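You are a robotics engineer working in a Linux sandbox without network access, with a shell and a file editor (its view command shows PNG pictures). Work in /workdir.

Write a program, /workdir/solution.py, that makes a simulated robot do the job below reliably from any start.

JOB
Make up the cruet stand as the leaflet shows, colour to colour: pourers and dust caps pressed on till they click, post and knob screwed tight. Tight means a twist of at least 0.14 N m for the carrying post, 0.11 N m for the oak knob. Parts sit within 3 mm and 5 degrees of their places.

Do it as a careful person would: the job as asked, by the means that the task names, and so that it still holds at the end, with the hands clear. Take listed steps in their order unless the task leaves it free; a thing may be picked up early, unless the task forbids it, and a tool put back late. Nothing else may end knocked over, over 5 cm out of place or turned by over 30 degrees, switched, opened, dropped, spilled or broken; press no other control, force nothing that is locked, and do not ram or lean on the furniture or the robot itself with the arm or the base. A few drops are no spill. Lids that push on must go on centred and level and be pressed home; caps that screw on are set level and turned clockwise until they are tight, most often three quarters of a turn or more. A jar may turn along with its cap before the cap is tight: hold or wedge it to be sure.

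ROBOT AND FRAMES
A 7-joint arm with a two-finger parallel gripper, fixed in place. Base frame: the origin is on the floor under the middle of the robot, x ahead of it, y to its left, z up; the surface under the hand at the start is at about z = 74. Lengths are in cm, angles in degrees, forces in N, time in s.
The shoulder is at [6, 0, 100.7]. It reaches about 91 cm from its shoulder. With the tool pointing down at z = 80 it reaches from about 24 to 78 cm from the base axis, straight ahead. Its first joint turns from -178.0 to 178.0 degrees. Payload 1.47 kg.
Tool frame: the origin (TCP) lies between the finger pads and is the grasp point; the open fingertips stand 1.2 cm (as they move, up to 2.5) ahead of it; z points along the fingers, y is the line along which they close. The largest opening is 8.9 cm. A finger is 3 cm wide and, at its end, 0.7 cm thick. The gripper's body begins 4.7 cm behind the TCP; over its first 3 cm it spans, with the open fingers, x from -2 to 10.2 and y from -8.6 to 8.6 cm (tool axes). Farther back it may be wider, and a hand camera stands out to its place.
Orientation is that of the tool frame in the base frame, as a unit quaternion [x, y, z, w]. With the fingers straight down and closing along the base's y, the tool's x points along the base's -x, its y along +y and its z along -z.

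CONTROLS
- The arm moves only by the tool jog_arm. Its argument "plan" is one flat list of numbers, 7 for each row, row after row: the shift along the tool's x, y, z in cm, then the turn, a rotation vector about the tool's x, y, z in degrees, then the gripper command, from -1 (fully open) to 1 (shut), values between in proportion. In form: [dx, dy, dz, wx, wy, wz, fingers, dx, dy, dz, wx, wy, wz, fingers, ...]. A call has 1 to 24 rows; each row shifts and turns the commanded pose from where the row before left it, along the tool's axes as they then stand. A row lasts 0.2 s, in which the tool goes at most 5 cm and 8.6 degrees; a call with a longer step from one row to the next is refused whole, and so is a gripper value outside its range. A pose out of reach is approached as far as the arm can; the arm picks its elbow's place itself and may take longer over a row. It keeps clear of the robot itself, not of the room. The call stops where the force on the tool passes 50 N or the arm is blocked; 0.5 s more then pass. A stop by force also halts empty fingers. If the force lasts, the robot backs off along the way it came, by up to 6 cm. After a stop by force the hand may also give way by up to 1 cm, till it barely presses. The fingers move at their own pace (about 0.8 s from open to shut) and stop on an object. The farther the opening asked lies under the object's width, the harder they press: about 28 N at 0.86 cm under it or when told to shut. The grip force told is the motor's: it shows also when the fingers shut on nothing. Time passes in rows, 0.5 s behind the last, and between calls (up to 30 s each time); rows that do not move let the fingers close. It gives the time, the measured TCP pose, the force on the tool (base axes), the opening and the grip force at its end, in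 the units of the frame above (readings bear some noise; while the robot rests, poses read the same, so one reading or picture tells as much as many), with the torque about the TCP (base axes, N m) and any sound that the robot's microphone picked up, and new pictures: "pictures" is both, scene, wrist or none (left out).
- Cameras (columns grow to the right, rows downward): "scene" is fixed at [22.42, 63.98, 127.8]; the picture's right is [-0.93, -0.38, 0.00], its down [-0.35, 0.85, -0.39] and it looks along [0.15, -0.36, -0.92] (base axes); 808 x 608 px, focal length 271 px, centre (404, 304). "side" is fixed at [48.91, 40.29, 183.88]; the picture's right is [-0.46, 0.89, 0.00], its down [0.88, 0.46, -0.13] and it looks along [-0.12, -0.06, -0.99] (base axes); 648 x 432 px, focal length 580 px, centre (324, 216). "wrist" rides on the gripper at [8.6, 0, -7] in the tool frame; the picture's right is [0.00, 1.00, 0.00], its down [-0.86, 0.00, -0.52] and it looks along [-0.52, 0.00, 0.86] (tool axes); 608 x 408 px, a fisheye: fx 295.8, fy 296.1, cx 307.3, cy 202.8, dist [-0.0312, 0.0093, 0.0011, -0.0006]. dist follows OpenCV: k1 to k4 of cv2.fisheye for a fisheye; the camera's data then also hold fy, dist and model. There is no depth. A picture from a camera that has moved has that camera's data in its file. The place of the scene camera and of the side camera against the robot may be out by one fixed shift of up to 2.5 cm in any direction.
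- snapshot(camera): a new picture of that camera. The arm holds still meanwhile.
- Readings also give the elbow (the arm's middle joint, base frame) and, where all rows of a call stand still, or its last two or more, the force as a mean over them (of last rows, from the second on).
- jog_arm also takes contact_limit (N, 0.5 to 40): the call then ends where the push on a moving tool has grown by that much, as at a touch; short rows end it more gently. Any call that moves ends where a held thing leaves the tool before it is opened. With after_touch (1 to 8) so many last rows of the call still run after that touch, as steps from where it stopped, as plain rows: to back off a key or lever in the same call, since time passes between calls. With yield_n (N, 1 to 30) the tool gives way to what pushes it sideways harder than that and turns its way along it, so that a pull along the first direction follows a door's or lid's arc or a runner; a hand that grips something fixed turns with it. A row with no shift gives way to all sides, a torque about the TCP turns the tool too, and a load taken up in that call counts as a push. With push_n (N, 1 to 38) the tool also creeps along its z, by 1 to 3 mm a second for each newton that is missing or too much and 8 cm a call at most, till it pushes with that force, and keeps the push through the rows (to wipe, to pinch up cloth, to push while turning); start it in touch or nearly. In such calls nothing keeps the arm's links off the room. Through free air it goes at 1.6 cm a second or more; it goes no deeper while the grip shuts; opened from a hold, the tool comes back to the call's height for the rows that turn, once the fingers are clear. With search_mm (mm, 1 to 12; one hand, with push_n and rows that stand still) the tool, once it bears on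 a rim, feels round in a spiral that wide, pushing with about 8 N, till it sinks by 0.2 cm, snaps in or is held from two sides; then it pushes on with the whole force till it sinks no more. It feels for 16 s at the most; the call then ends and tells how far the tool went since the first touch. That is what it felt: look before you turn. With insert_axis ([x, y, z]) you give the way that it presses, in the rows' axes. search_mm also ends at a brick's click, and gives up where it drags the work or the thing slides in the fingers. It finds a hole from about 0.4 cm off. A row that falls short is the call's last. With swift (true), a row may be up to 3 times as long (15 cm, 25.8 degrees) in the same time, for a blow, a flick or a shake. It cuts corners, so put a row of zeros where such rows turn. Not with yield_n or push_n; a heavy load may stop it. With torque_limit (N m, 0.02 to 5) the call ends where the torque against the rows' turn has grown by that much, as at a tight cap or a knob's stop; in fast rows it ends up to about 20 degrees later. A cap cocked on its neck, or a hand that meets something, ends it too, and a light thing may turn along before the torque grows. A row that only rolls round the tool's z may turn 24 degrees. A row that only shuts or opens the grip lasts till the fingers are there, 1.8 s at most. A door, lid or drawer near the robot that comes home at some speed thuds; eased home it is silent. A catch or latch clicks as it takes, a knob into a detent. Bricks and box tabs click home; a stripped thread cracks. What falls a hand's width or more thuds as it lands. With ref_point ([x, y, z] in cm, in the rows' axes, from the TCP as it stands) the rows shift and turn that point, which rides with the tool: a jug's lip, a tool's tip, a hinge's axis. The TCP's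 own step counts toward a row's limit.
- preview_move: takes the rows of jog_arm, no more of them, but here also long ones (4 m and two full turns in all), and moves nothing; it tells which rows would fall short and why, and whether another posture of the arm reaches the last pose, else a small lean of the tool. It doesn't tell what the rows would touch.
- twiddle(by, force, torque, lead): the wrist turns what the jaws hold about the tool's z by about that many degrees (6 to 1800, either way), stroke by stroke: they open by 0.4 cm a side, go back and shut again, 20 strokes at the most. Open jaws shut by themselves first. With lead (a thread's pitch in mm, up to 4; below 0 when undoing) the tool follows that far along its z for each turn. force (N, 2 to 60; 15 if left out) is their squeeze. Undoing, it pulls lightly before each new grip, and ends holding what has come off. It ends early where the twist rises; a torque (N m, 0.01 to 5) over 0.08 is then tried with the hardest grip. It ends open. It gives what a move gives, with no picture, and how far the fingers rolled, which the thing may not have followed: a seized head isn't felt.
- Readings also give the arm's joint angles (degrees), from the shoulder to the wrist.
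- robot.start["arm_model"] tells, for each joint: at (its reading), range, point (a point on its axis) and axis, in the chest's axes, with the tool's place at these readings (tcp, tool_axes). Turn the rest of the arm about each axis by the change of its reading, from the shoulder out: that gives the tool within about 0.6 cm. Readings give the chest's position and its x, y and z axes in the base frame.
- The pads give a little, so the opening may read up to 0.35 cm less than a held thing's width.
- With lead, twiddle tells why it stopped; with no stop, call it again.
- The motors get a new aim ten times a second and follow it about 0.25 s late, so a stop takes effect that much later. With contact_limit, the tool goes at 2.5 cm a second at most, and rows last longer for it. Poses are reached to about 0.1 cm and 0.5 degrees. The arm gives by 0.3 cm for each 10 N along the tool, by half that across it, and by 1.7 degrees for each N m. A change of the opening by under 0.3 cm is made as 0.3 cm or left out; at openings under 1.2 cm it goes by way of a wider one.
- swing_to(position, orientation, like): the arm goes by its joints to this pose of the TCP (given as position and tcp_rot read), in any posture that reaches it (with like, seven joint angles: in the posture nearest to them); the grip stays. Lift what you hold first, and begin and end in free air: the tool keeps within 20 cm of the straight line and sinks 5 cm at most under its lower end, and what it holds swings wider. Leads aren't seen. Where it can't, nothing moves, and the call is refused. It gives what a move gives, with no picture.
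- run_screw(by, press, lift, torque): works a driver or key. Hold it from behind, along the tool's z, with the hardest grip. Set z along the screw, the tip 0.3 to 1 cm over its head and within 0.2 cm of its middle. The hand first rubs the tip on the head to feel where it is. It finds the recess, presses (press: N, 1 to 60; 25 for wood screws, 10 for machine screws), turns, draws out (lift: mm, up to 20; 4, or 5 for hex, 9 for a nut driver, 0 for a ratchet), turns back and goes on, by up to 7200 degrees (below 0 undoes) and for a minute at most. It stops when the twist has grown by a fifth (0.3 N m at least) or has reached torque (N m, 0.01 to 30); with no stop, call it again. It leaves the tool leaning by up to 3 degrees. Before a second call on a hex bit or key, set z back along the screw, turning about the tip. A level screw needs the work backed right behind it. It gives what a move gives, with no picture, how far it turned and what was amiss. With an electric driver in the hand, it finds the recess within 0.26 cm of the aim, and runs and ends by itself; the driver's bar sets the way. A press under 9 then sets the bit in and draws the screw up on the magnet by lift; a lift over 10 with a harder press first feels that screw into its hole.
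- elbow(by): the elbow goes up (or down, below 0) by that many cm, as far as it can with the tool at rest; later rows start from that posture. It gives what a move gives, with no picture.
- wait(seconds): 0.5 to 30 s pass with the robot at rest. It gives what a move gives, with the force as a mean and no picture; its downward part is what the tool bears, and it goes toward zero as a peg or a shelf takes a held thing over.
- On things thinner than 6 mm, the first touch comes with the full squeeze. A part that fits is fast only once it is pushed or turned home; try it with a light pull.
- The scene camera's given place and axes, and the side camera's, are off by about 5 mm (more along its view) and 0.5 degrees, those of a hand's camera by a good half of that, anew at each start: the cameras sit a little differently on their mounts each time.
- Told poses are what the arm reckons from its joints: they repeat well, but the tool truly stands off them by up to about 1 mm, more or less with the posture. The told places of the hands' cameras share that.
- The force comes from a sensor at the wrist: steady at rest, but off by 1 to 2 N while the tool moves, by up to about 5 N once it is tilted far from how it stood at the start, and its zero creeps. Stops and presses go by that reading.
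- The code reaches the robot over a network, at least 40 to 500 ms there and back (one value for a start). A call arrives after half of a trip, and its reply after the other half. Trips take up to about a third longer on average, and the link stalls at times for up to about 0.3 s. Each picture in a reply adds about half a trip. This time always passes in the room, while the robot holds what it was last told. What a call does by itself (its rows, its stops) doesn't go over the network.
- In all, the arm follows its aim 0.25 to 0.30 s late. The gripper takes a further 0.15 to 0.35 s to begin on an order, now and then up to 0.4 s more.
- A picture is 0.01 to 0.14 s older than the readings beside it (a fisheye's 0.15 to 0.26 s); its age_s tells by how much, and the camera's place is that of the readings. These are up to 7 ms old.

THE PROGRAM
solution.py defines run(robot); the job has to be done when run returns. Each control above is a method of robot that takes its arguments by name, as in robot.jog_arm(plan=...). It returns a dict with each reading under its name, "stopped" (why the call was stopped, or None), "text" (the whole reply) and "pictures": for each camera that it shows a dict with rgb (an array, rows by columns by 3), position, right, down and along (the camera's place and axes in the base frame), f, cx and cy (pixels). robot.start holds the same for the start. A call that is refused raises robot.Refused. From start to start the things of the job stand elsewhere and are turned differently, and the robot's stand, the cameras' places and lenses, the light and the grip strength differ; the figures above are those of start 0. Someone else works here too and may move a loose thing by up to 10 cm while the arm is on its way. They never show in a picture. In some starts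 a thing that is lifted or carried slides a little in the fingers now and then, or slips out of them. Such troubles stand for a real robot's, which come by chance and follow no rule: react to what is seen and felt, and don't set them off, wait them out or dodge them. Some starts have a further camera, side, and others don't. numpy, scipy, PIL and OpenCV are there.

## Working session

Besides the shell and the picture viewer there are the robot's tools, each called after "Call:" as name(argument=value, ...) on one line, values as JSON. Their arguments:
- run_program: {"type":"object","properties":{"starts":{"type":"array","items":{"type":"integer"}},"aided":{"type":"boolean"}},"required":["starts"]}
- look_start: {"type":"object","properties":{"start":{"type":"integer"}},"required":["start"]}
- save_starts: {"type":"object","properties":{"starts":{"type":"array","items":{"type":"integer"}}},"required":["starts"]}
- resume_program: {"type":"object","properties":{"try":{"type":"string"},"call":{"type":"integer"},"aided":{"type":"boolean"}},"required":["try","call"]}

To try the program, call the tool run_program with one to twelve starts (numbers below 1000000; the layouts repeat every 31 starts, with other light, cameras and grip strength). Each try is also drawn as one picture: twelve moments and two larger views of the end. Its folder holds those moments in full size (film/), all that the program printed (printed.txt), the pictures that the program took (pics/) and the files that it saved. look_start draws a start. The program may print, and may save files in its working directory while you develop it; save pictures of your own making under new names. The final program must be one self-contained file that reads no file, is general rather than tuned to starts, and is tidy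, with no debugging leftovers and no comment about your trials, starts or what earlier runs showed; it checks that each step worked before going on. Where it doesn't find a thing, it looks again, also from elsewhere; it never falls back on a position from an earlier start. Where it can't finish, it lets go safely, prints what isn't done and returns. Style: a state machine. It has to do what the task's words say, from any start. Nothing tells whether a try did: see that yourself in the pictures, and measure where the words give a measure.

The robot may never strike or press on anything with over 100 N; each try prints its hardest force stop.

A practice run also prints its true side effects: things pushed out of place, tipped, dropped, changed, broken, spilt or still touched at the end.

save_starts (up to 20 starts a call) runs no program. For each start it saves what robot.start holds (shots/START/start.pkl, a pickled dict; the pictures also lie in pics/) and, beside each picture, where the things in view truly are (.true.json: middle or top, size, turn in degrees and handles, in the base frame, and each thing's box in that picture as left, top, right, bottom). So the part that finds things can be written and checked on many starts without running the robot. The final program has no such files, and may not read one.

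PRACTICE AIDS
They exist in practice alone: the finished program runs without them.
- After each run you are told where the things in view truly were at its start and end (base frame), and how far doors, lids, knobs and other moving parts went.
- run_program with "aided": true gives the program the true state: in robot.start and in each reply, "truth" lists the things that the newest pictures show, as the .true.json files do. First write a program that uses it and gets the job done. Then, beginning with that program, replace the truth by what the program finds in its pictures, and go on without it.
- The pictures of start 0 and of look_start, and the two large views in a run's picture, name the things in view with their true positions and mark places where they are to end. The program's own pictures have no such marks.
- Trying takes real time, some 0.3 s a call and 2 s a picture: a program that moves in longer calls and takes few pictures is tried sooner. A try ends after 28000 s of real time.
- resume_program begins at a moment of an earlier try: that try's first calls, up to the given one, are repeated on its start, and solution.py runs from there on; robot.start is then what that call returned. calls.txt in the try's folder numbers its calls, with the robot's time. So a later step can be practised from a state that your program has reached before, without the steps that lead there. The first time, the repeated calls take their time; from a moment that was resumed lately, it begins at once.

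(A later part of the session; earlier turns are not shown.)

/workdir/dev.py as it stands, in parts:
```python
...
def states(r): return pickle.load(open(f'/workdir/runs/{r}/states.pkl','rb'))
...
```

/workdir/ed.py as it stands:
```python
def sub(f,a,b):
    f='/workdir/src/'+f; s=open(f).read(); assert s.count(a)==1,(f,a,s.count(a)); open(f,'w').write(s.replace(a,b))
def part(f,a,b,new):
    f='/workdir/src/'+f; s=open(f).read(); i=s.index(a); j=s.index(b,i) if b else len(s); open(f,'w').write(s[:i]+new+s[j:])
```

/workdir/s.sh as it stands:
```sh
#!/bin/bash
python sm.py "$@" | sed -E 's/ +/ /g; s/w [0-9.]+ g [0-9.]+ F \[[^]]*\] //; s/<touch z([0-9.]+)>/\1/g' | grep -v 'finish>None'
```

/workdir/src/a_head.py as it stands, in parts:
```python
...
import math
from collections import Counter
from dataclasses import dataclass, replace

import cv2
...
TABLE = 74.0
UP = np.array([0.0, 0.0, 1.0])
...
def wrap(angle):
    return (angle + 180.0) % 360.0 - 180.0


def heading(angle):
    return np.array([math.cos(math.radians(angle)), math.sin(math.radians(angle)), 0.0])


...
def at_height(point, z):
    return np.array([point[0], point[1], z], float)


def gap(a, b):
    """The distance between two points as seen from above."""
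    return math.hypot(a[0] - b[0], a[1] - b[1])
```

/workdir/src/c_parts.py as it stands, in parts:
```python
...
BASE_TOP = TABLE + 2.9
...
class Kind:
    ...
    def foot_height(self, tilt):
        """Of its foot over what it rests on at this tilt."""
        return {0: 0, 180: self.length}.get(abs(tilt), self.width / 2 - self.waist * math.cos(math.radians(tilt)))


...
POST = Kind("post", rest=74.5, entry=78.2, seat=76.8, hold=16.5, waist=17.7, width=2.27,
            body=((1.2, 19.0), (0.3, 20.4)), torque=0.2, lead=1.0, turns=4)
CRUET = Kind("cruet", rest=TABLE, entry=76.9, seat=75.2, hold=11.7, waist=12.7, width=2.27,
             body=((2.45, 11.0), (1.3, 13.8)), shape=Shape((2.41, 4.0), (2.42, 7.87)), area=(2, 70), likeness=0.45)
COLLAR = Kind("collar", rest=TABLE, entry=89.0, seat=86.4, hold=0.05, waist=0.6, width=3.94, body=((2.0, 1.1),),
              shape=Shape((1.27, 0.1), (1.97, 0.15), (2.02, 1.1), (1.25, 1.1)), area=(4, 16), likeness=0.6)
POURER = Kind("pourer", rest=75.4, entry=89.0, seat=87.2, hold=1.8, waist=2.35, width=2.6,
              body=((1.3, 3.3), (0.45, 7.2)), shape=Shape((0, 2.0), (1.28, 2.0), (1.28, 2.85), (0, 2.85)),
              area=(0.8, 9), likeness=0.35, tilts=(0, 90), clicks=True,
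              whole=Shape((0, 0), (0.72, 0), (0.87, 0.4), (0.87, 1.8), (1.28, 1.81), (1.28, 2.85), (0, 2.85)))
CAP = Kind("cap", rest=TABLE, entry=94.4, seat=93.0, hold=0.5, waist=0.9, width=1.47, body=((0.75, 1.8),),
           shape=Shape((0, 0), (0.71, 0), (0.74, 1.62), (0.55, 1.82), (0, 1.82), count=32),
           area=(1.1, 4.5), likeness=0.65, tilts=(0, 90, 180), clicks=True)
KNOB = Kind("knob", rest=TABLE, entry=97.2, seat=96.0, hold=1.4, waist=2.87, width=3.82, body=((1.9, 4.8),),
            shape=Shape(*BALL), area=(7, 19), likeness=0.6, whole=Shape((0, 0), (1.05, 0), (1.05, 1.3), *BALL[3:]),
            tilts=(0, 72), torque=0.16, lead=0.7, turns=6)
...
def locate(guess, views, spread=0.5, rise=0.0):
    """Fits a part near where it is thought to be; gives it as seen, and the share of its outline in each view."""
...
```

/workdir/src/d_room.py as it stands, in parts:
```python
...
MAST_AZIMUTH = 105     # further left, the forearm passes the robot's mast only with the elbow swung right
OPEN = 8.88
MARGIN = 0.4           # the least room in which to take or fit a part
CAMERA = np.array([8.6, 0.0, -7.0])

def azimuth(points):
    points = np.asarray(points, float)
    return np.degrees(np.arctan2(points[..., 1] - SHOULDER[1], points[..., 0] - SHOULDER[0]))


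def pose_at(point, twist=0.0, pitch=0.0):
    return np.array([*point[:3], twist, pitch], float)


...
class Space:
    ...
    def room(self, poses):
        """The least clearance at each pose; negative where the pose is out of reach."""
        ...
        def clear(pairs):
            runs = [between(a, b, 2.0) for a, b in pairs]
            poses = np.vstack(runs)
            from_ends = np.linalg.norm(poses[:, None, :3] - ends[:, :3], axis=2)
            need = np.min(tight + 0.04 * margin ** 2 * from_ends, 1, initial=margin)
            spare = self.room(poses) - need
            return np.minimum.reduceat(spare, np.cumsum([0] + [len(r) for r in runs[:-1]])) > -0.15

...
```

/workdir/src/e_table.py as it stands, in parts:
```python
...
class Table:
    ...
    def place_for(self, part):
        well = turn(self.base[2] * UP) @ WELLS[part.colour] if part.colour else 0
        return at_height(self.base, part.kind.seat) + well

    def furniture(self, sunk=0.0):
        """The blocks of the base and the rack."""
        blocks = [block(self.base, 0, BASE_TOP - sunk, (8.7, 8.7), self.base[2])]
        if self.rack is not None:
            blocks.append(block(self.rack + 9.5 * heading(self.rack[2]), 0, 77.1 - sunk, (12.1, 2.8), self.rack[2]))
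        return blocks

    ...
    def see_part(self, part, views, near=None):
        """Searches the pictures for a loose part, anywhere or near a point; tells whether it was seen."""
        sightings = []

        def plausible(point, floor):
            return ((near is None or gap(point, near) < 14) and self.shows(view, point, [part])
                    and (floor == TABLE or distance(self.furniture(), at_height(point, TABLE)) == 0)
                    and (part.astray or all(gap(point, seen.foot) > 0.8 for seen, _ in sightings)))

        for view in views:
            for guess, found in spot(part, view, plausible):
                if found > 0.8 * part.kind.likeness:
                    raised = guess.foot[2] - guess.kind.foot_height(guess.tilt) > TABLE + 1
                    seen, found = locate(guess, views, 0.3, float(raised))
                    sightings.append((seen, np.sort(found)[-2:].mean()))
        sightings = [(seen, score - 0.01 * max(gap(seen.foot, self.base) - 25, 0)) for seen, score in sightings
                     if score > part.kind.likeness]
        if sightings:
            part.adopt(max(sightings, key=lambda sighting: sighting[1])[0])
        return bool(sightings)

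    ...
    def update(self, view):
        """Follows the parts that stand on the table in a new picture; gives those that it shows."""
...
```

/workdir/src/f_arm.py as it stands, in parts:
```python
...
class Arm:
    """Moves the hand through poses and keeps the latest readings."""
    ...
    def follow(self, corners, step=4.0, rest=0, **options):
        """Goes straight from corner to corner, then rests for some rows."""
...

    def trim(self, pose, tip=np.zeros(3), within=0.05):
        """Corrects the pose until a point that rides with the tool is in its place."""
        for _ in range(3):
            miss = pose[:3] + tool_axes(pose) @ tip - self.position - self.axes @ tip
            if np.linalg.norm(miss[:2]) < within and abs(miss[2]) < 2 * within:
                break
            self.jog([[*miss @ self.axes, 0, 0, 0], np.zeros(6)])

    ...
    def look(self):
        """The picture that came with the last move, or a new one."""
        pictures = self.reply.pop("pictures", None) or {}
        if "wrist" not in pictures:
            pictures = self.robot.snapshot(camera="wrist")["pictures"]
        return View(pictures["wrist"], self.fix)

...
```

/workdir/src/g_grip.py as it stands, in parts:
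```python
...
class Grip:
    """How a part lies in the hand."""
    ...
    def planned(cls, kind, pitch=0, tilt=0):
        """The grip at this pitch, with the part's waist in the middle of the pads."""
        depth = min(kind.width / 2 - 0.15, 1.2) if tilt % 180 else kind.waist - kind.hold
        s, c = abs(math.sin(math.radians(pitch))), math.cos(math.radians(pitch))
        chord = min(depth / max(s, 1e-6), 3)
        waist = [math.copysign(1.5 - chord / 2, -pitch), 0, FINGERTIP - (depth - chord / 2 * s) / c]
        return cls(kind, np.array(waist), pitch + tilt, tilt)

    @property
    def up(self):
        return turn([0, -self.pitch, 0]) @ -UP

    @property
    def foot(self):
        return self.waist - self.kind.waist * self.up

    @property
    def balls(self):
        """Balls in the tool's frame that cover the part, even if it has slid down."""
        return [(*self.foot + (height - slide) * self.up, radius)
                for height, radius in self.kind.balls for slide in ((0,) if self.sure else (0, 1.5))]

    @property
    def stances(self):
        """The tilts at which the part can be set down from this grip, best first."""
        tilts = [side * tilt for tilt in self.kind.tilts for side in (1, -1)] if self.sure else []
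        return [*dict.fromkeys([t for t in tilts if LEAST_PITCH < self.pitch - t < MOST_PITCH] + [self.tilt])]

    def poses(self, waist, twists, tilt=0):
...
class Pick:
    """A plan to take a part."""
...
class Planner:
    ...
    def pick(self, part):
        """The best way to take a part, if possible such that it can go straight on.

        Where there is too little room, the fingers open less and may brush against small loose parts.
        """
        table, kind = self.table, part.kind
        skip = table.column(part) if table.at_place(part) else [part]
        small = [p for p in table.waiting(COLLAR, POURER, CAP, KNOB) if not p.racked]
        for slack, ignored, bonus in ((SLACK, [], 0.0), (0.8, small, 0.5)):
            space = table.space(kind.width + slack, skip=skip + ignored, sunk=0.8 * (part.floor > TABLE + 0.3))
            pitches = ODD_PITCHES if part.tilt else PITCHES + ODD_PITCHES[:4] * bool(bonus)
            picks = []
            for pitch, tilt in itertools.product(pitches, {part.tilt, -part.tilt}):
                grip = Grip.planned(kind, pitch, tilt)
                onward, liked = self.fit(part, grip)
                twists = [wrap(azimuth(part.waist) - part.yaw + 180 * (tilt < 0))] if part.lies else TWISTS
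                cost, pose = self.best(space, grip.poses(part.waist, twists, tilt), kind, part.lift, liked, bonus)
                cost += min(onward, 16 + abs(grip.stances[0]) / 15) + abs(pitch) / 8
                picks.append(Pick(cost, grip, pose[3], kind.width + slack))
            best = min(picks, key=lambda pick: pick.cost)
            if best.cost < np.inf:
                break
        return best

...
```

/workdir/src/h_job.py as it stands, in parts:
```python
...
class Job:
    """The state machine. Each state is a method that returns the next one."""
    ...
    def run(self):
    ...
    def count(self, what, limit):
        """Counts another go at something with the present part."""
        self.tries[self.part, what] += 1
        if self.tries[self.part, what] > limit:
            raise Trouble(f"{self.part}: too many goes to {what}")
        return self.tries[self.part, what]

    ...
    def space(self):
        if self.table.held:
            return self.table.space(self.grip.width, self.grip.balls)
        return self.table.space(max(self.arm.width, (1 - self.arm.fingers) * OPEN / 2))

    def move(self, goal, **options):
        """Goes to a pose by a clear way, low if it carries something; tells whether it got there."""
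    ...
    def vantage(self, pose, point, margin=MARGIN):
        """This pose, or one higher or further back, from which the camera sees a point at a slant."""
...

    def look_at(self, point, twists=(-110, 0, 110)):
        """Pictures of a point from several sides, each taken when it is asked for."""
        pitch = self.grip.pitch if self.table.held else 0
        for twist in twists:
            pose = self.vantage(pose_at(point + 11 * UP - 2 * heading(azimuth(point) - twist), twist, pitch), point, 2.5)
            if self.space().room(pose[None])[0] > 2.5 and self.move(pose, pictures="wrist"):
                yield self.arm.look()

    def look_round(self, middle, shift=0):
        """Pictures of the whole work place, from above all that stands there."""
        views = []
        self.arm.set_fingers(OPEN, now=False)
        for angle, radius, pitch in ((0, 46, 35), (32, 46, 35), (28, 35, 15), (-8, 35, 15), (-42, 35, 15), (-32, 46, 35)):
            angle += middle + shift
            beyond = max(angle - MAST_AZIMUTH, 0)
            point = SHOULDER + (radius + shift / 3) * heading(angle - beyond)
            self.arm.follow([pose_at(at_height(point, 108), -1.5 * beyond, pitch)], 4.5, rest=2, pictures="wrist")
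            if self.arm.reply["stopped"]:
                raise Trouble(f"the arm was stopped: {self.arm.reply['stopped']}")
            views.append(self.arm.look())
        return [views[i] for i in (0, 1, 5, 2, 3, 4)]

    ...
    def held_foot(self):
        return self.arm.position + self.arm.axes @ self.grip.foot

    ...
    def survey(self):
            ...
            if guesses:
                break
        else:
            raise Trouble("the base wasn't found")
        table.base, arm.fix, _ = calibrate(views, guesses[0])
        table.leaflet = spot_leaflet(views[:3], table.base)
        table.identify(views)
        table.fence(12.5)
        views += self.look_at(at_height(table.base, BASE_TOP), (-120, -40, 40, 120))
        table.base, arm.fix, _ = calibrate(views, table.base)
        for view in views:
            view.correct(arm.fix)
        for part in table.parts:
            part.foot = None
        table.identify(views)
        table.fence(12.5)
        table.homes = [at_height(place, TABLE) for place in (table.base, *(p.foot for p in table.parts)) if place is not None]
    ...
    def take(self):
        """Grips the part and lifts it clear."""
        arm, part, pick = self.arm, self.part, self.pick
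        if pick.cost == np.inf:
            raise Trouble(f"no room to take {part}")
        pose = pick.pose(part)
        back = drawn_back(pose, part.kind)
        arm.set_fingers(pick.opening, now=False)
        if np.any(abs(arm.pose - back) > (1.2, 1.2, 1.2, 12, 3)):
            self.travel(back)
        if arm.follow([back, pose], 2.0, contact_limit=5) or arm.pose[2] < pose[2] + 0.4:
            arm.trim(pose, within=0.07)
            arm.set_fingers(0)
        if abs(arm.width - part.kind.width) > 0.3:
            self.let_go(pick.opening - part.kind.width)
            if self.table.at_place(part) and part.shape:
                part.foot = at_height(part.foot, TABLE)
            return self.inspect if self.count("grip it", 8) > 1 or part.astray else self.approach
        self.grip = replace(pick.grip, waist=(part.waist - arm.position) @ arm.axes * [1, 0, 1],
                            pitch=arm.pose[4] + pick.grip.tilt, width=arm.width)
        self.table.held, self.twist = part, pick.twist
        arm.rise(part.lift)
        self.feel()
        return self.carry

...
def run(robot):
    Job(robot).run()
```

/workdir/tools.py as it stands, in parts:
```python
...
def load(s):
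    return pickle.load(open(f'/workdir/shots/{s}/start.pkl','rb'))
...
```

```bash
cd /workdir && python - <<'E'
from ed import *
sub('a_head.py','from collections import Counter\n','from collections import Counter\nfrom contextlib import suppress\n')
sub('d_room.py','OPEN = 8.88\n','OPEN = 8.88\nFINGERTIP = 2.5        # ahead of the TCP, with the fingers nearly shut\n')
sub('c_parts.py','''    @property
    def up(self):
        return tipped''','''    @property
    def raised(self):
        """Whether it rests in the rack or on the stand rather than on the table."""
        return self.foot[2] - self.kind.foot_height(self.tilt) > TABLE + 0.3

    @property
    def lift(self):
        """How far it has to rise to be clear."""
        return 3.3 if self.raised else 2.0

    @property
    def up(self):
        return tipped''')
sub('g_grip.py','sunk=0.8 * (part.floor > TABLE + 0.3)','sunk=0.8 * part.raised')
sub('e_table.py','''                    raised = guess.foot[2] - guess.kind.foot_height(guess.tilt) > TABLE + 1
                    seen, found = locate(guess, views, 0.3, float(raised))
''','''                    seen, found = locate(guess, views, 0.3, float(guess.raised))
''')
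sub('e_table.py','''    def furniture(self''','''    def at_place(self, part):
        place = self.place_for(part)
        return gap(part.foot, place) < 1.5 and part.foot[2] > place[2] - 0.5

    def furniture(self''')
sub('f_arm.py','''    def trim(self''','''    def rise(self, by):
        self.follow([raised(self.pose, by)], 1.2)

    def trim(self''')
part('h_job.py','    def look_at(self','    def look_round','''    def look_at(self, point):
        """Pictures of a point from several sides, each taken when it is asked for."""
        for twist in (-120, -40, 40, 120):
            over = point + 11 * UP - 2 * heading(azimuth(point) - twist)
            poses = np.array([self.vantage(pose_at(over, twist, pitch), point, 2.5)
                              for pitch in ([self.grip.pitch] if self.table.held else [0, 30])])
            for pose in poses[self.space().room(poses) > 2.5][:1]:
                if self.move(pose, pictures="wrist"):
                    yield self.arm.look()

''')
sub('h_job.py','self.look_at(at_height(table.base, BASE_TOP), (-120, -40, 40, 120))','self.look_at(at_height(table.base, BASE_TOP))')
sub('h_job.py','''            if self.table.at_place(part) and part.shape:
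                part.foot = at_height(part.foot, TABLE)
            return self.inspect if self.count("grip it", 8) > 1 or part.astray else self.approach
''','''            if self.table.at_place(part):
                part.foot, part.astray = at_height(part.foot, TABLE), True
            again = self.count("grip it", 8) > 1 and part.shape
            return self.inspect if again or part.astray else self.approach
''')
E
cat > dbg.py <<'E'


import pickle as _pk
np.set_printoptions(suppress=True,linewidth=200,precision=2)
_L=open('log.txt','w')
def _P(*x): _L.write(' '.join(str(v) for v in x)+'\n'); _L.flush()
_CR={'green':'olive','blue':'rice','red':'wine','yellow':'sunflower'}
_KINDS={k.name:k for k in (POST,CRUET,COLLAR,POURER,CAP,KNOB)}
def _truth(job,p,near,up=UP):
    T=job.arm.reply.get('truth') or []
    key={'post':'carrying post','cruet':f"{_CR.get(p.colour)}",'collar':'collar','pourer':f'{p.colour} pourer','cap':f'{p.colour} dust cap','knob':'oak knob'}[p.kind.name]
    L=[t for t in T if key in t['name']]
    if not L or near is None: return ''
    c=near+p.kind.length/2*up
    t=min(L,key=lambda t:np.linalg.norm(t['centre']-c))
    d=np.array(t['centre'])-c; tilt=np.degrees(np.arccos(np.clip(up[2],-1,1)))
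    return f"err {d} tilt {t['tilt']}"+(' !!' if abs(d).max()>0.3 or abs(t['tilt']-tilt)>3 else '')
_S=[]
def _dump(job,n):
    t=job.table; P=t.parts; ix=lambda p: None if p is None else P.index(p)
    plain=lambda d:{k:v for k,v in d.items() if isinstance(v,(int,float,str,bool,tuple,np.ndarray,np.floating,np.bool_,type(None)))}
    g=lambda x: x and dict(plain(vars(x)),kind=x.kind.name)
    _S.append(dict(time=job.arm.reply['time'],next=n.__name__ if n else None,table=dict(plain(vars(t)),homes=list(t.homes)),held=ix(t.held),part=ix(job.part),
        parts=[plain(vars(p)) for p in P],job=dict(plain(vars(job)),offsets=dict(job.offsets)),grip=g(job.grip),pick=job.pick and dict(plain(vars(job.pick)),grip=g(job.pick.grip)),
        barred=job.planner.barred,arm=dict(elbow_right=job.arm.elbow_right,fix=job.arm.fix,fingers=job.arm.fingers,heard=job.arm.heard),
        tries={(ix(k[0]),k[1]):v for k,v in job.tries.items()}))
    _pk.dump(_S,open('states.pkl','wb'))
def _load(self,S):
    t=self.table; P=t.parts; ob=lambda i: None if i is None else P[i]
    g=lambda d: d and Grip(**dict(d,kind=_KINDS[d['kind']]))
    vars(t).update(S['table']); vars(self).update(S['job']); vars(self.arm).update(S['arm'])
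    for p,d in zip(P,S['parts']): vars(p).update(d)
    t.held=ob(S['held']); self.part=ob(S['part']); self.grip=g(S['grip']); self.planner.barred=S['barred']
    self.pick=S['pick'] and Pick(**dict(S['pick'],grip=g(S['pick']['grip'])))
    self.tries=Counter({(ob(k[0]),k[1]):v for k,v in S['tries'].items()})
    return getattr(self,S['next'])
_NOTE=[]; _LAST=[None]
_settle=settle
def settle(*a,**k):
    _LAST[0]=_settle(*a,**k); return _LAST[0]
def _spy(name,show):
    f=getattr(Job,name)
    def g(self,*a,**k):
        _LAST[0]=None; r=f(self,*a,**k)
        if _LAST[0]: _NOTE.append(f"<{name} {show(self,_LAST[0][0])} {_LAST[0][1]}{'' if r else ' !!'}>")
        return r
    setattr(Job,name,g)
_spy('see_held',lambda j,v:v); _spy('sits',lambda j,v:v[:3]-j.part.waist)
def _wrap(name):
    f=getattr(Job,name)
    def g(self):
        import time as _t
        t0=_t.process_time()
        try: n=f(self)
        except BaseException as e:
            _dump(self,self.slipped if isinstance(e,Slipped) else getattr(self,name)); _P(f"t{self.arm.reply['time']:.1f}",name,self.part,'EXC !!',repr(e),self.arm.pose,self.arm.reply['ft_force'],self.arm.width,*_NOTE); _NOTE.clear(); raise
        a=self.arm; p=self.part; x=''
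        if name=='survey': x=f'fix {a.fix} base {self.table.base} missing {[str(q) for q in self.table.parts if q.foot is None]}'
        if name=='approach': x=f'pitch {self.pick.grip.pitch-self.pick.grip.tilt} twist {self.pick.twist:.0f} cost {self.pick.cost:.1f} '
        if name in('approach','inspect','search','park','slipped') and p.foot is not None and not self.table.held: x+=f'foot {p.foot} '+(f'T{p.tilt} Y{wrap(p.yaw):.0f} ' if p.tilt else '')+_truth(self,p,p.foot,p.up)
        if name in('take','carry','insert','press','slipped') and self.table.held: x=f'w {a.width} g {a.reply["gripper_force"]} F {a.reply["ft_force"]} foot {self.held_foot()} '+_truth(self,p,self.held_foot(),a.axes@self.grip.up)
        if name=='carry' and n.__name__=='insert': x+=f' aim {(self.target-self.table.place_for(p))[:2]} tw {self.twist} P {self.grip.pitch:.0f}'
        if name=='push': x+=f' F {a.reply["ft_force"]} z {a.position[2]}'
        if name=='check': x=_truth(self,p,self.table.place_for(p))
        if name!='choose' or n.__name__!='approach': _P(f"t{a.reply['time']:.1f} {name}>{n.__name__ if n else None} {p} q3 {a.joints[2]:.0f} n{_N[0]} cpu{_t.process_time()-t0:.0f}",x,*_NOTE); _NOTE.clear()
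        _N[0]=0
        _dump(self,n)
        return n
    g.__name__=name; setattr(Job,name,g)
_names=list(vars(Job))
for _n in _names[_names.index('survey'):]:
    if callable(getattr(Job,_n)) and _n[0]!='_': _wrap(_n)
_N=[0,0]
_take=Arm.take
def _t(self,reply):
    _N[0]+=1
    s=str(reply.get('stopped') or '')
    if 'force on the tool changed' in s: _NOTE.append(f"<touch z{reply['position'][2]}>")
    elif s: _NOTE.append(f"<{'' if 'torque asked' in s else '!! '}{s[:110]} {reply['position']} {reply['ft_force']}>")
    if 'out of reach' in reply['text']: _NOTE.append('<!! short '+reply['text'].split('out of reach')[1][36:120].split('\n')[0]+'>')
    if _N[1]==0: _pk.dump({k:v for k,v in reply.items() if k in('position','tcp_rot')},open('start.pkl','wb')); _N[1]=1
    if reply.get('fingers rolled') is not None: _NOTE.append(f"<rolled {reply['fingers rolled']} z{reply['position'][2]}>")
    if reply.get('heard'): _NOTE.append(f"<{reply['heard']}{'' if reply['heard']=='snap' else ' !!'} F{reply['ft_force'][2]} z{reply['position'][2]}>")
    return _take(self,reply)
Arm.take=_t
E
cat > resume.py <<'E'
"""resume.py TRY TIME [state] [extra.py] : builds solution.py that carries on from the state saved at that time"""
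import sys,pickle,base64,subprocess
r,t=sys.argv[1],float(sys.argv[2])
S=[s for s in pickle.load(open(f'runs/{r}/states.pkl','rb')) if abs(s['time']-t)<0.06][0]
if len(sys.argv)>3 and sys.argv[3]!='-': S['next']=sys.argv[3]
call=[l.split()[0] for l in open(f'runs/{r}/calls.txt') if l[0].isdigit() and abs(float(l.split()[1])-t)<0.06][-1]
subprocess.run(['./build.sh',' '.join(['dbg.py']+sys.argv[4:])])
open('solution.py','a').write(f'''
def _survey(self):
    import base64
    return _load(self,_pk.loads(base64.b64decode({base64.b64encode(pickle.dumps(S))!r})))
Job.survey=_survey
''')
print('call',call,'next',S['next'])
E
cat sm.py; cat held.py | head -40; cat dev.py | head -30; ./build.sh dbg.py; python -m pyflakes solution.py 2>/dev/null | head; grep -n "left the tool\|leaves" -r runs/0{19,20}*/log.txt | head -3 | cut -c1-400
```

```text
"""sm.py PREFIX [pattern] : the unusual lines of the logs"""
import sys,glob,re
USUAL={'survey>choose','approach>take','take>carry','carry>insert','insert>check','insert>press','insert>screw','press>check','screw>check','check>choose','choose>inspect','choose>finish','inspect>finish'}
for d in sorted(glob.glob(f'/workdir/runs/{sys.argv[1]}*')):
    L=open(d+'/log.txt').read().splitlines(); g=[float(x) for l in L for x in re.findall(r' g ([\d.]+)',l)]
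    print('==',d.split('/')[-1],'grip',g and g[0],open(d+'/printed.txt').read().strip().replace('\n','; ')[:200])
    for l in L:
        w=l.split()
        if len(sys.argv)>2:
            if re.search(sys.argv[2],l): print(l[:330])
        elif '!!' in l or w[1] not in USUAL or l.count('<touch')>1 or (w[1][:6]=='survey' and 'missing []' not in l): print(l[:330])
from bias import *
def tools_of(r):
    J=lambda n:json.load(open(f'/workdir/runs/{r}/pics/{n}.json'))
    fr=lambda c:(np.array(c['position']),np.array([c['right'],c['down'],c['along']]).T)
    S=load(num(r)) if num(r)<31 else pickle.load(open(f'/workdir/runs/{r}/start.pkl','rb'))
    o,A=fr(J('000_wrist')); R=Rotation.from_quat(S['tcp_rot']).as_matrix(); t=A.T@(np.array(S['position'])-o); M=A.T@R
    out={}
    for n in wrist(r):
        o,A=fr(J(n)); out[n]=(o+A@t,A@M)
    return out
def held_pics(r):
    T=tools_of(r)
    lo=0
    for ev,s,err,l in events(r):
        if ev!='carry>insert': continue
        i=s['part']; g=Grip(**s['grip']); foot=arr(re.search(r'foot \[([^]]*)\]',l).group(1))
        N=[n for n in T if np.linalg.norm(T[n][0]+T[n][1]@g.foot-foot)<0.2 and int(n[:3])>lo]
        if not N: continue
        lo=int(N[0][:3]); yield i,s,g,err,N[0],T[N[0]]
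if __name__=='__main__':
  ims=[]
  for r in runs('013','014'):
    R=defaultdict(list)
    for i,s,g,err,n,(tcp,ax) in held_pics(r):
        p=Table().parts[i]
        if not p.kind.shape: continue
        v=View(pic(r,n),s['arm']['fix']); f=tcp+ax@g.foot
        q,sh=settle(lambda d:[p.item(v,f+ax@d)],np.zeros(3),[0.2,0.2,0.05],(6,3,2))
        R[KN[i]].append([*q[:2],sh[0]])
        if r in('014_start4','013_start7') and COL[i] in('yellow','green',None): ims.append(crop([p.item(v,f+ax@q)],size=240,pad=25))
    print(r,' '.join(f"{k} x{np.mean(v,0)[0]:.2f} y{np.mean(v,0)[1]:.2f}±{np.std(v,0)[1]:.2f} s{np.mean(v,0)[2]:.2f} |" for k,v in R.items()))
  save('a.png',sheet(ims,6))
def pick_pics(r):
    T=tools_of(r); lo=0
    for ev,s,err,l in events(r):
        if ev!='approach>take': continue
        i=s['part']; p=Table().parts[i]; g=Grip(**s['grip']); foot=s['parts'][i]['foot']
        at=drawn_back(g.pose(foot,s['job']['twist']),p.kind)[:3]
        N=sorted([n for n in T if np.linalg.norm(T[n][0]-at)<1.2 and int(n[:3])>lo])
        if N: lo=int(N[0][:3]); yield p,s,foot,err,N[0],T[N[0]]
import glob,os
from tools import *
for f in sorted(glob.glob('/workdir/src/[a-z]_*.py')): exec(compile(open(f).read(),f,'exec'))
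def wrist(run): return sorted(n[:-4] for n in os.listdir(f'/workdir/runs/{run}/pics') if n.endswith('wrist.png'))
def crop(items,k=4,pad=14,size=300,reach=3,tintmap=False):
    view=items[0][0]
    E=[find_edges(*it,reach) for it in items]
    Q=[view.project(e[0]@it[4].T+it[3]) for e,it in zip(E,items)]
    A=np.vstack(Q); c=(A.max(0)+A.min(0))/2; h=(A.max(0)-A.min(0)).max()/2+pad; k=size/2/h
    M=np.array([[k,0,size/2-k*c[0]],[0,k,size/2-k*c[1]]])
    src=np.clip(view.rgb*200,0,255).astype(np.uint8) if not tintmap else np.dstack([np.clip(view.tint(items[0][2])*255,0,255).astype(np.uint8)]*3)
    im=cv2.warpAffine(src,M,(size,size),flags=cv2.INTER_CUBIC)
    for e,q in zip(E,Q):
        for p in q: cv2.circle(im,tuple(np.round(p*k+M[:,2]).astype(int)),1,(255,0,255),-1)
        for p in e[2][e[3]]: cv2.circle(im,tuple(np.round(p*k+M[:,2]).astype(int)),1,(0,255,255),-1)
    return im
def runs(*pre): return sorted((os.path.basename(d) for p in pre for d in glob.glob(f'/workdir/runs/{p}_*')),key=lambda r:int(r.split('start')[1]))
def num(r): return int(r.split('start')[1])
def tr(r):
    f=f'/workdir/runs/{r}/truth.json'
    L=truth(num(r)%31)+(json.load(open(f)) if os.path.exists(f) else []); out=[]
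    for t in L:
        if not any(t['name']==o['name'] and np.abs(np.subtract(t['centre'],o['centre'])).max()<0.3 for o in out): out.append(t)
    return out
def tbase(T):
    b=[t for t in T if 'base' in t['name']][0]; return np.array([*b['centre'][:2],b['yaw']])
np.set_printoptions(suppress=True,linewidth=200)
FIX=pickle.load(open('/workdir/fixes.pkl','rb'))
def views(r): return [View(pic(r,n),FIX[r]) for n in wrist(r) if n[:3]!='000']
CR={'olive oil cruet':'green','rice vinegar cruet':'blue','wine vinegar cruet':'red','sunflower oil cruet':'yellow'}
1649 solution.py
runs/020_start12/log.txt:15:t238.7 carry cruet (blue) EXC !! Dropped() [37.46, 39.97, 93.05] [0.0, 0.1, -0.1] 0.0 <!! stopped in row 4: the held thing left the tool; the commanded pose is now the measured one [37.46, 39.97, 93.05] [0.0, 0.1, -0.1]>
runs/020_start17/log.txt:40:t365.9 carry collar (yellow) EXC !! Dropped() [29.02, 51.01, 81.54] [-0.3, 0.0, 0.0] 0.0 <!! stopped in row 5: the held thing left the tool; the commanded pose is now the measured one [29.02, 51.01, 81.54] [-0.3, 0.0, 0.0]>
```

Call:
run_program(starts=[22,26,12,17], aided=true)

```text
start 22: the program ran to its end; ended at 597 s after 190 calls; force stops 0; side effects: none; picture: runs/022_start22/film.png
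truly, at the start (base frame, cm): marble cruet base middle [7.8, 51.2, 76.1], turned -3.0 degrees; olive oil cruet middle [5.2, 34.0, 80.9], turned 150.0 degrees; cork drip collar middle [18.6, 31.5, 74.5], turned 12.0 degrees; sunflower oil cruet middle [-20.2, 45.5, 80.9], turned 115.0 degrees; cork drip collar middle [51.2, 55.3, 74.5], turned 136.0 degrees; wine vinegar cruet middle [-6.8, 31.3, 80.9], turned 83.0 degrees; cork drip collar middle [54.5, 43.6, 74.5], turned -179.0 degrees; rice vinegar cruet middle [-18.8, 57.1, 80.9], turned -140.0 degrees; cork drip collar middle [26.8, 34.6, 74.5], turned -6.0 degrees; carrying post middle [42.3, 57.5, 84.7], turned -90.0 degrees; green pourer middle [28.0, 57.5, 79.0], turned 0.0 degrees; green dust cap middle [27.7, 72.8, 74.9], turned 168.0 degrees; yellow pourer middle [37.0, 57.5, 79.0], turned 0.0 degrees; yellow dust cap middle [-9.2, 48.0, 74.9], turned -132.0 degrees; red pourer middle [23.5, 57.5, 79.0], turned 0.0 degrees; red dust cap middle [26.6, 65.2, 74.9], turned -7.0 degrees
truly, at the end (base frame, cm): marble cruet base middle [7.8, 51.2, 76.1], turned -3.0 degrees; olive oil cruet middle [3.4, 56.2, 82.1], turned 151.0 degrees; cork drip collar middle [12.2, 46.2, 86.9], turned 26.0 degrees; sunflower oil cruet middle [12.8, 55.8, 82.1], turned 66.0 degrees; cork drip collar middle [12.8, 55.7, 86.9], turned 169.0 degrees; wine vinegar cruet middle [2.9, 46.8, 82.1], turned 55.0 degrees; cork drip collar middle [3.4, 56.0, 86.9], turned -116.0 degrees; rice vinegar cruet middle [12.2, 46.3, 82.1], turned -171.0 degrees; cork drip collar middle [2.9, 46.8, 86.9], turned 18.0 degrees; carrying post middle [7.8, 51.2, 87.0], turned -57.0 degrees; green pourer middle [28.0, 57.5, 79.0], turned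 0.0 degrees; green dust cap middle [27.7, 72.8, 74.9], turned 168.0 degrees; yellow pourer middle [37.0, 57.5, 79.0], turned 0.0 degrees; yellow dust cap middle [-9.2, 48.0, 74.9], turned -132.0 degrees; red pourer middle [23.5, 57.5, 79.0], turned 0.0 degrees; red dust cap middle [26.6, 65.2, 74.9], turned -7.0 degrees
Stopping: pourer (yellow): too many goes to find it
Not done: pourer (blue)
Not done: pourer (red)
Not done: pourer (yellow)
Not done: pourer (green)
Not done: cap (blue)
Not done: cap (red)
Not done: cap (yellow)
Not done: cap (green)
Not done: knob

start 26: the program ran to its end; ended at 629 s after 203 calls; force stops 0; side effects: none; picture: runs/022_start26/film.png
truly, at the start (base frame, cm): marble cruet base middle [4.3, 49.2, 76.1], turned 57.0 degrees; olive oil cruet middle [-23.6, 62.3, 80.9], turned -82.0 degrees; cork drip collar middle [8.2, 31.1, 74.5], turned -50.0 degrees; sunflower oil cruet middle [-16.2, 57.1, 80.9], turned 95.0 degrees; cork drip collar middle [40.3, 46.5, 74.5], turned 162.0 degrees; wine vinegar cruet middle [-5.5, 31.6, 80.9], turned -100.0 degrees; cork drip collar middle [25.1, 37.5, 74.5], turned 93.0 degrees; rice vinegar cruet middle [-23.3, 36.5, 80.9], turned -174.0 degrees; cork drip collar middle [48.3, 40.3, 74.5], turned 137.0 degrees; carrying post middle [46.3, 58.0, 84.7], turned -92.0 degrees; green pourer middle [32.0, 58.6, 79.0], turned -2.0 degrees; green dust cap middle [30.7, 40.1, 74.9], turned 116.0 degrees; yellow pourer middle [41.0, 58.2, 79.0], turned -2.0 degrees; yellow dust cap middle [54.8, 36.4, 74.9], turned 96.0 degrees; red pourer middle [27.5, 58.8, 79.0], turned -2.0 degrees; red dust cap middle [40.9, 37.8, 74.9], turned -15.0 degrees
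truly, at the end (base frame, cm): marble cruet base middle [4.3, 49.1, 76.1], turned 57.0 degrees; olive oil cruet middle [-2.1, 47.8, 82.1], turned -147.0 degrees; cork drip collar middle [10.9, 50.6, 86.9], turned -61.0 degrees; sunflower oil cruet middle [3.0, 55.7, 82.1], turned 77.0 degrees; cork drip collar middle [3.0, 55.7, 86.9], turned -160.0 degrees; wine vinegar cruet middle [5.8, 42.7, 82.1], turned -119.0 degrees; cork drip collar middle [5.9, 42.7, 86.9], turned 170.0 degrees; rice vinegar cruet middle [10.9, 50.7, 82.1], turned 102.0 degrees; cork drip collar middle [-2.1, 47.9, 86.9], turned -146.0 degrees; carrying post middle [4.3, 49.1, 87.0], turned -54.0 degrees; green pourer middle [32.0, 58.6, 79.0], turned -2.0 degrees; green dust cap middle [30.7, 40.1, 74.9], turned 116.0 degrees; yellow pourer middle [41.0, 58.2, 79.0], turned -2.0 degrees; yellow dust cap middle [54.8, 36.4, 74.9], turned 96.0 degrees; red pourer middle [27.5, 58.8, 79.0], turned -2.0 degrees; red dust cap middle [40.9, 37.8, 74.9], turned -15.0 degrees
Stopping: pourer (yellow): too many goes to find it
Not done: pourer (blue)
Not done: pourer (red)
Not done: pourer (yellow)
Not done: pourer (green)
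Not done: cap (blue)
Not done: cap (red)
Not done: cap (yellow)
Not done: cap (green)
Not done: knob

start 12: the program ran to its end; ended at 1074 s after 322 calls; force stops 0; side effects: none; picture: runs/022_start12/film.png
truly, at the start (base frame, cm): marble cruet base middle [50.6, 36.4, 76.1], turned -76.0 degrees; olive oil cruet middle [38.3, 52.9, 80.9], turned 99.0 degrees; cork drip collar middle [39.5, -7.1, 74.5], turned -100.0 degrees; sunflower oil cruet middle [57.2, 66.1, 80.9], turned 106.0 degrees; cork drip collar middle [30.8, 24.0, 74.5], turned 45.0 degrees; wine vinegar cruet middle [32.9, 62.4, 80.9], turned 126.0 degrees; cork drip collar middle [31.1, 10.8, 74.5], turned -86.0 degrees; rice vinegar cruet middle [35.1, 41.0, 80.9], turned 170.0 degrees; cork drip collar middle [72.7, 2.0, 74.5], turned 178.0 degrees; carrying post middle [54.3, -1.0, 84.7], turned 164.0 degrees; green pourer middle [58.2, 12.7, 79.0], turned -106.0 degrees; green dust cap middle [48.4, 19.4, 74.9], turned 57.0 degrees; yellow pourer middle [55.7, 4.1, 79.0], turned -106.0 degrees; yellow dust cap middle [37.0, 27.8, 74.9], turned 4.0 degrees; red pourer middle [59.4, 17.1, 79.0], turned -106.0 degrees; red dust cap middle [39.0, 10.1, 74.9], turned 92.0 degrees
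truly, at the end (base frame, cm): marble cruet base middle [50.6, 36.4, 76.1], turned -76.0 degrees; olive oil cruet middle [53.9, 42.1, 82.1], turned 82.0 degrees; cork drip collar middle [53.9, 42.0, 86.9], turned -47.0 degrees; sunflower oil cruet middle [56.2, 32.9, 82.1], turned 158.0 degrees; cork drip collar middle [47.2, 30.6, 86.9], turned 29.0 degrees; wine vinegar cruet middle [44.9, 39.9, 82.1], turned 65.0 degrees; cork drip collar middle [44.8, 40.0, 86.9], turned -50.0 degrees; rice vinegar cruet middle [47.2, 30.6, 82.1], turned 133.0 degrees; cork drip collar middle [56.2, 32.9, 86.9], turned 170.0 degrees; carrying post middle [50.6, 36.4, 87.0], turned -156.0 degrees; green pourer middle [53.9, 42.1, 90.8], turned -107.0 degrees; green dust cap middle [53.9, 42.1, 93.9], turned 73.0 degrees; yellow pourer middle [56.2, 32.9, 90.8], turned -107.0 degrees; yellow dust cap middle [56.2, 32.9, 93.9], turned 35.0 degrees; red pourer middle [44.9, 39.9, 90.8], turned -118.0 degrees; red dust cap middle [44.9, 39.9, 93.9], turned 91.0 degrees

start 17: the program ran to its end; ended at 934 s after 304 calls; force stops 0; side effects: none; picture: runs/022_start17/film.png
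truly, at the start (base frame, cm): marble cruet base middle [5.7, 55.7, 76.1], turned -104.0 degrees; olive oil cruet middle [-30.1, 61.0, 80.9], turned 118.0 degrees; cork drip collar middle [12.5, 40.7, 74.5], turned -124.0 degrees; sunflower oil cruet middle [-19.2, 40.9, 80.9], turned 7.0 degrees; cork drip collar middle [30.1, 46.2, 74.5], turned -172.0 degrees; wine vinegar cruet middle [-34.9, 47.9, 80.9], turned -139.0 degrees; cork drip collar middle [37.2, 45.3, 74.5], turned 40.0 degrees; rice vinegar cruet middle [-17.5, 52.0, 80.9], turned -103.0 degrees; cork drip collar middle [32.6, 35.5, 74.5], turned 120.0 degrees; carrying post middle [43.6, 63.8, 84.7], turned -87.0 degrees; green pourer middle [29.4, 63.0, 79.0], turned 3.0 degrees; green dust cap middle [33.9, 53.4, 74.9], turned 7.0 degrees; yellow pourer middle [38.4, 63.5, 79.0], turned 3.0 degrees; yellow dust cap middle [19.2, 61.0, 74.9], turned 155.0 degrees; red pourer middle [24.9, 62.8, 79.0], turned 3.0 degrees; red dust cap middle [46.5, 43.8, 74.9], turned -67.0 degrees
truly, at the end (base frame, cm): marble cruet base middle [5.7, 55.7, 76.1], turned -104.0 degrees; olive oil cruet middle [11.4, 59.1, 82.1], turned 42.0 degrees; cork drip collar middle [-0.1, 52.4, 86.9], turned -119.0 degrees; sunflower oil cruet middle [9.0, 50.0, 82.1], turned -27.0 degrees; cork drip collar middle [2.2, 61.4, 86.9], turned -101.0 degrees; wine vinegar cruet middle [2.3, 61.4, 82.1], turned -176.0 degrees; cork drip collar middle [9.0, 50.0, 86.9], turned 71.0 degrees; rice vinegar cruet middle [-0.1, 52.4, 82.1], turned -154.0 degrees; cork drip collar middle [11.4, 59.1, 86.9], turned 122.0 degrees; carrying post middle [5.7, 55.7, 87.0], turned -58.0 degrees; green pourer middle [11.4, 59.1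, 90.8], turned 38.0 degrees; green dust cap middle [11.4, 59.1, 93.9], turned 19.0 degrees; yellow pourer middle [9.0, 50.0, 90.8], turned 29.0 degrees; yellow dust cap middle [9.0, 50.0, 93.9], turned -96.0 degrees; red pourer middle [2.3, 61.4, 90.8], turned 62.0 degrees; red dust cap middle [2.3, 61.4, 93.9], turned -20.0 degrees
```

```bash
cd /workdir && ./s.sh 022 | cut -c1-300; grep -h "pourer" runs/022_start22/log.txt | head -5 | cut -c1-300
```

```text
== 022_start12 grip 28.2 
t291.6 insert>check cruet (red) q3 14 n8 cpu0 foot [44.79 39.82 75.22] err [ 0.09 0.01 -0.02] tilt 1 90.49 89.42
t325.1 insert>check cruet (yellow) q3 63 n3 cpu0 foot [56.21 32.85 75.89] err [-0. 0.04 -0.69] tilt 0 !! 90.46
t328.7 check>inspect cruet (yellow) q3 66 n2 cpu0 err [-0. 0.09 -0. ] tilt 0 <sits [0. 0. 0.] [0.] !!>
t352.4 inspect>choose cruet (yellow) q3 -15 n6 cpu1 foot [56.2 32.81 75.2 ] err [-0. 0.09 -0. ] tilt 0 <sits [-0.03 -0.04 -0.21] [0.62 0.59 0.66 0.62]>
t429.4 take>approach collar (blue) q3 -18 n4 cpu0 
t431.5 approach>search collar (blue) q3 -18 n1 cpu0 pitch 0 twist 0 cost 3.1 
t451.0 search>choose collar (blue) q3 -18 n8 cpu1 foot [31.05 17.18 74. ] err [ 0.05 0.02 -0.05] tilt 0
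t521.2 take pourer (green) EXC !! Slipped() [ 58.08 12.59 83.05 -30.2 0.23] [0.0, -0.2, 1.2] 0.66 <!! stopped in row 3: the held thing left the tool; the commanded pose is now the measured one [58.08, 12.59, 83.05] [0.0, -0.2, 1.2]>
t524.1 slipped>park pourer (green) q3 -26 n6 cpu0 foot [58.1 12.6 81.7] err [ 0.03 0.12 -3.3 ] tilt 0 !!
t536.1 park>inspect pourer (green) q3 -2 n5 cpu0 foot [33.45 57.08 74. ] err [-0.25 -0.78 0. ] tilt 0 !! 81.66
t553.3 inspect>choose pourer (green) q3 -22 n4 cpu1 foot [33.16 56.18 74. ] err [0.04 0.12 0. ] tilt 0
== 022_start17 grip 28.0 
t760.2 insert>screw knob q3 17 n27 cpu0 foot [ 5.67 55.47 96.37] 101.05 100.97 101.15 101.02 100.97 101.13 101.05 100.95 100.33
== 022_start22 grip 26.7 Stopping: pourer (yellow): too many goes to find it; Not done: pourer (blue); Not done: pourer (red); Not done: pourer (yellow); Not done: pourer (green); Not done: cap (blue); Not done: cap (red); No
t432.2 approach>search pourer (yellow) q3 9 n1 cpu0 pitch 0.0 twist 30 cost 4.5 
t450.7 search>choose pourer (yellow) q3 -4 n8 cpu1 foot [36.99 57.47 75.4 ] err [0.01 0.03 0. ] tilt 0
t455.8 approach>search pourer (yellow) q3 3 n1 cpu0 pitch 0.0 twist 30 cost 4.5 
t474.6 search>choose pourer (yellow) q3 3 n8 cpu1 foot [36.95 57.47 75.4 ] err [0.05 0.03 0. ] tilt 0
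t479.3 approach>search pourer (yellow) q3 3 n1 cpu0 pitch 0.0 twist 30 cost 4.5 
t497.3 search>choose pourer (yellow) q3 -8 n8 cpu1 foot [36.98 57.43 75.4 ] err [0.02 0.07 0. ] tilt 0
t502.1 approach>search pourer (yellow) q3 0 n1 cpu0 pitch 0.0 twist 30 cost 4.5 
t520.7 search>choose pourer (yellow) q3 -1 n8 cpu1 foot [36.95 57.47 75.4 ] err [0.05 0.03 0. ] tilt 0
t525.0 approach>search pourer (yellow) q3 2 n1 cpu0 pitch 0.0 twist 30 cost 4.5 
t543.4 search>choose pourer (yellow) q3 -6 n8 cpu1 foot [36.99 57.45 75.4 ] err [0.01 0.05 0. ] tilt 0
t547.8 approach>search pourer (yellow) q3 3 n1 cpu0 pitch 0.0 twist 30 cost 4.5 
t566.6 search>choose pourer (yellow) q3 2 n8 cpu1 foot [36.97 57.46 75.4 ] err [0.03 0.04 0. ] tilt 0
t570.9 approach>search pourer (yellow) q3 2 n1 cpu0 pitch 0.0 twist 30 cost 4.5 
t588.6 search>choose pourer (yellow) q3 -9 n8 cpu1 foot [36.99 57.47 75.4 ] err [0.01 0.03 0. ] tilt 0
t593.8 approach>search pourer (yellow) q3 -0 n1 cpu0 pitch 0.0 twist 30 cost 4.5 
t593.8 search pourer (yellow) EXC !! Trouble('pourer (yellow): too many goes to find it') [36.97 57.54 87.79 30.24 -0.27] [0.1, 0.2, 0.5] 4.37
== 022_start26 grip 28.3 Stopping: pourer (yellow): too many goes to find it; Not done: pourer (blue); Not done: pourer (red); Not done: pourer (yellow); Not done: pourer (green); Not done: cap (blue); Not done: cap (red); No
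t399.9 carry>insert collar (green) q3 38 n2 cpu0 foot [-2.04 47.84 91.01] err [ 0.04 -0.05 0.34] tilt 0 !! aim [0.01 0.08] tw -70.0 P 0 <see_held [-0.26 0.04 -0.2 -1.04] [0.69]>
t420.3 insert>check collar (green) q3 38 n9 cpu0 foot [-2.15 47.89 86.1 ] err [0.06 0.01 0.25] tilt 0 91.17 91.32 88.71
t460.9 approach>search pourer (yellow) q3 -12 n1 cpu0 pitch 0.0 twist 30 cost 4.4 
t479.7 search>choose pourer (yellow) q3 -3 n8 cpu1 foot [40.97 58.26 75.4 ] err [ 0.03 -0.06 0. ] tilt 0
t484.0 approach>search pourer (yellow) q3 2 n1 cpu0 pitch 0.0 twist 30 cost 4.4 
t503.1 search>choose pourer (yellow) q3 5 n8 cpu1 foot [40.95 58.33 75.4 ] err [ 0.05 -0.13 0. ] tilt 0
t507.9 approach>search pourer (yellow) q3 1 n1 cpu0 pitch 0.0 twist 30 cost 4.4 
t526.4 search>choose pourer (yellow) q3 -6 n8 cpu1 foot [40.97 58.27 75.4 ] err [ 0.03 -0.07 0. ] tilt 0
t531.0 approach>search pourer (yellow) q3 -1 n1 cpu0 pitch 0.0 twist 30 cost 4.4 
t550.0 search>choose pourer (yellow) q3 1 n8 cpu1 foot [40.98 58.34 75.4 ] err [ 0.02 -0.14 0. ] tilt 0
t555.1 approach>search pourer (yellow) q3 1 n1 cpu0 pitch 0.0 twist 30 cost 4.4 
t573.8 search>choose pourer (yellow) q3 -5 n8 cpu1 foot [40.98 58.28 75.4 ] err [ 0.02 -0.08 0. ] tilt 0
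t578.2 approach>search pourer (yellow) q3 -0 n1 cpu0 pitch 0.0 twist 30 cost 4.4 
t597.5 search>choose pourer (yellow) q3 3 n8 cpu1 foot [40.97 58.32 75.4 ] err [ 0.03 -0.12 0. ] tilt 0
t602.1 approach>search pourer (yellow) q3 1 n1 cpu0 pitch 0.0 twist 30 cost 4.4 
t620.4 search>choose pourer (yellow) q3 -9 n8 cpu1 foot [40.99 58.34 75.4 ] err [ 0.01 -0.14 0. ] tilt 0
t625.7 approach>search pourer (yellow) q3 0 n1 cpu0 pitch 0.0 twist 30 cost 4.4 
t625.7 search pourer (yellow) EXC !! Trouble('pourer (yellow): too many goes to find it') [41.06 58.39 87.86 29.83 0.22] [-0.3, 0.7, -0.8] 4.44
t432.2 approach>search pourer (yellow) q3 9 n1 cpu0 pitch 0.0 twist 30 cost 4.5 
t450.7 search>choose pourer (yellow) q3 -4 n8 cpu1 foot [36.99 57.47 75.4 ] err [0.01 0.03 0.  ] tilt 0
t455.8 approach>search pourer (yellow) q3 3 n1 cpu0 pitch 0.0 twist 30 cost 4.5 
t474.6 search>choose pourer (yellow) q3 3 n8 cpu1 foot [36.95 57.47 75.4 ] err [0.05 0.03 0.  ] tilt 0
t479.3 approach>search pourer (yellow) q3 3 n1 cpu0 pitch 0.0 twist 30 cost 4.5 
```

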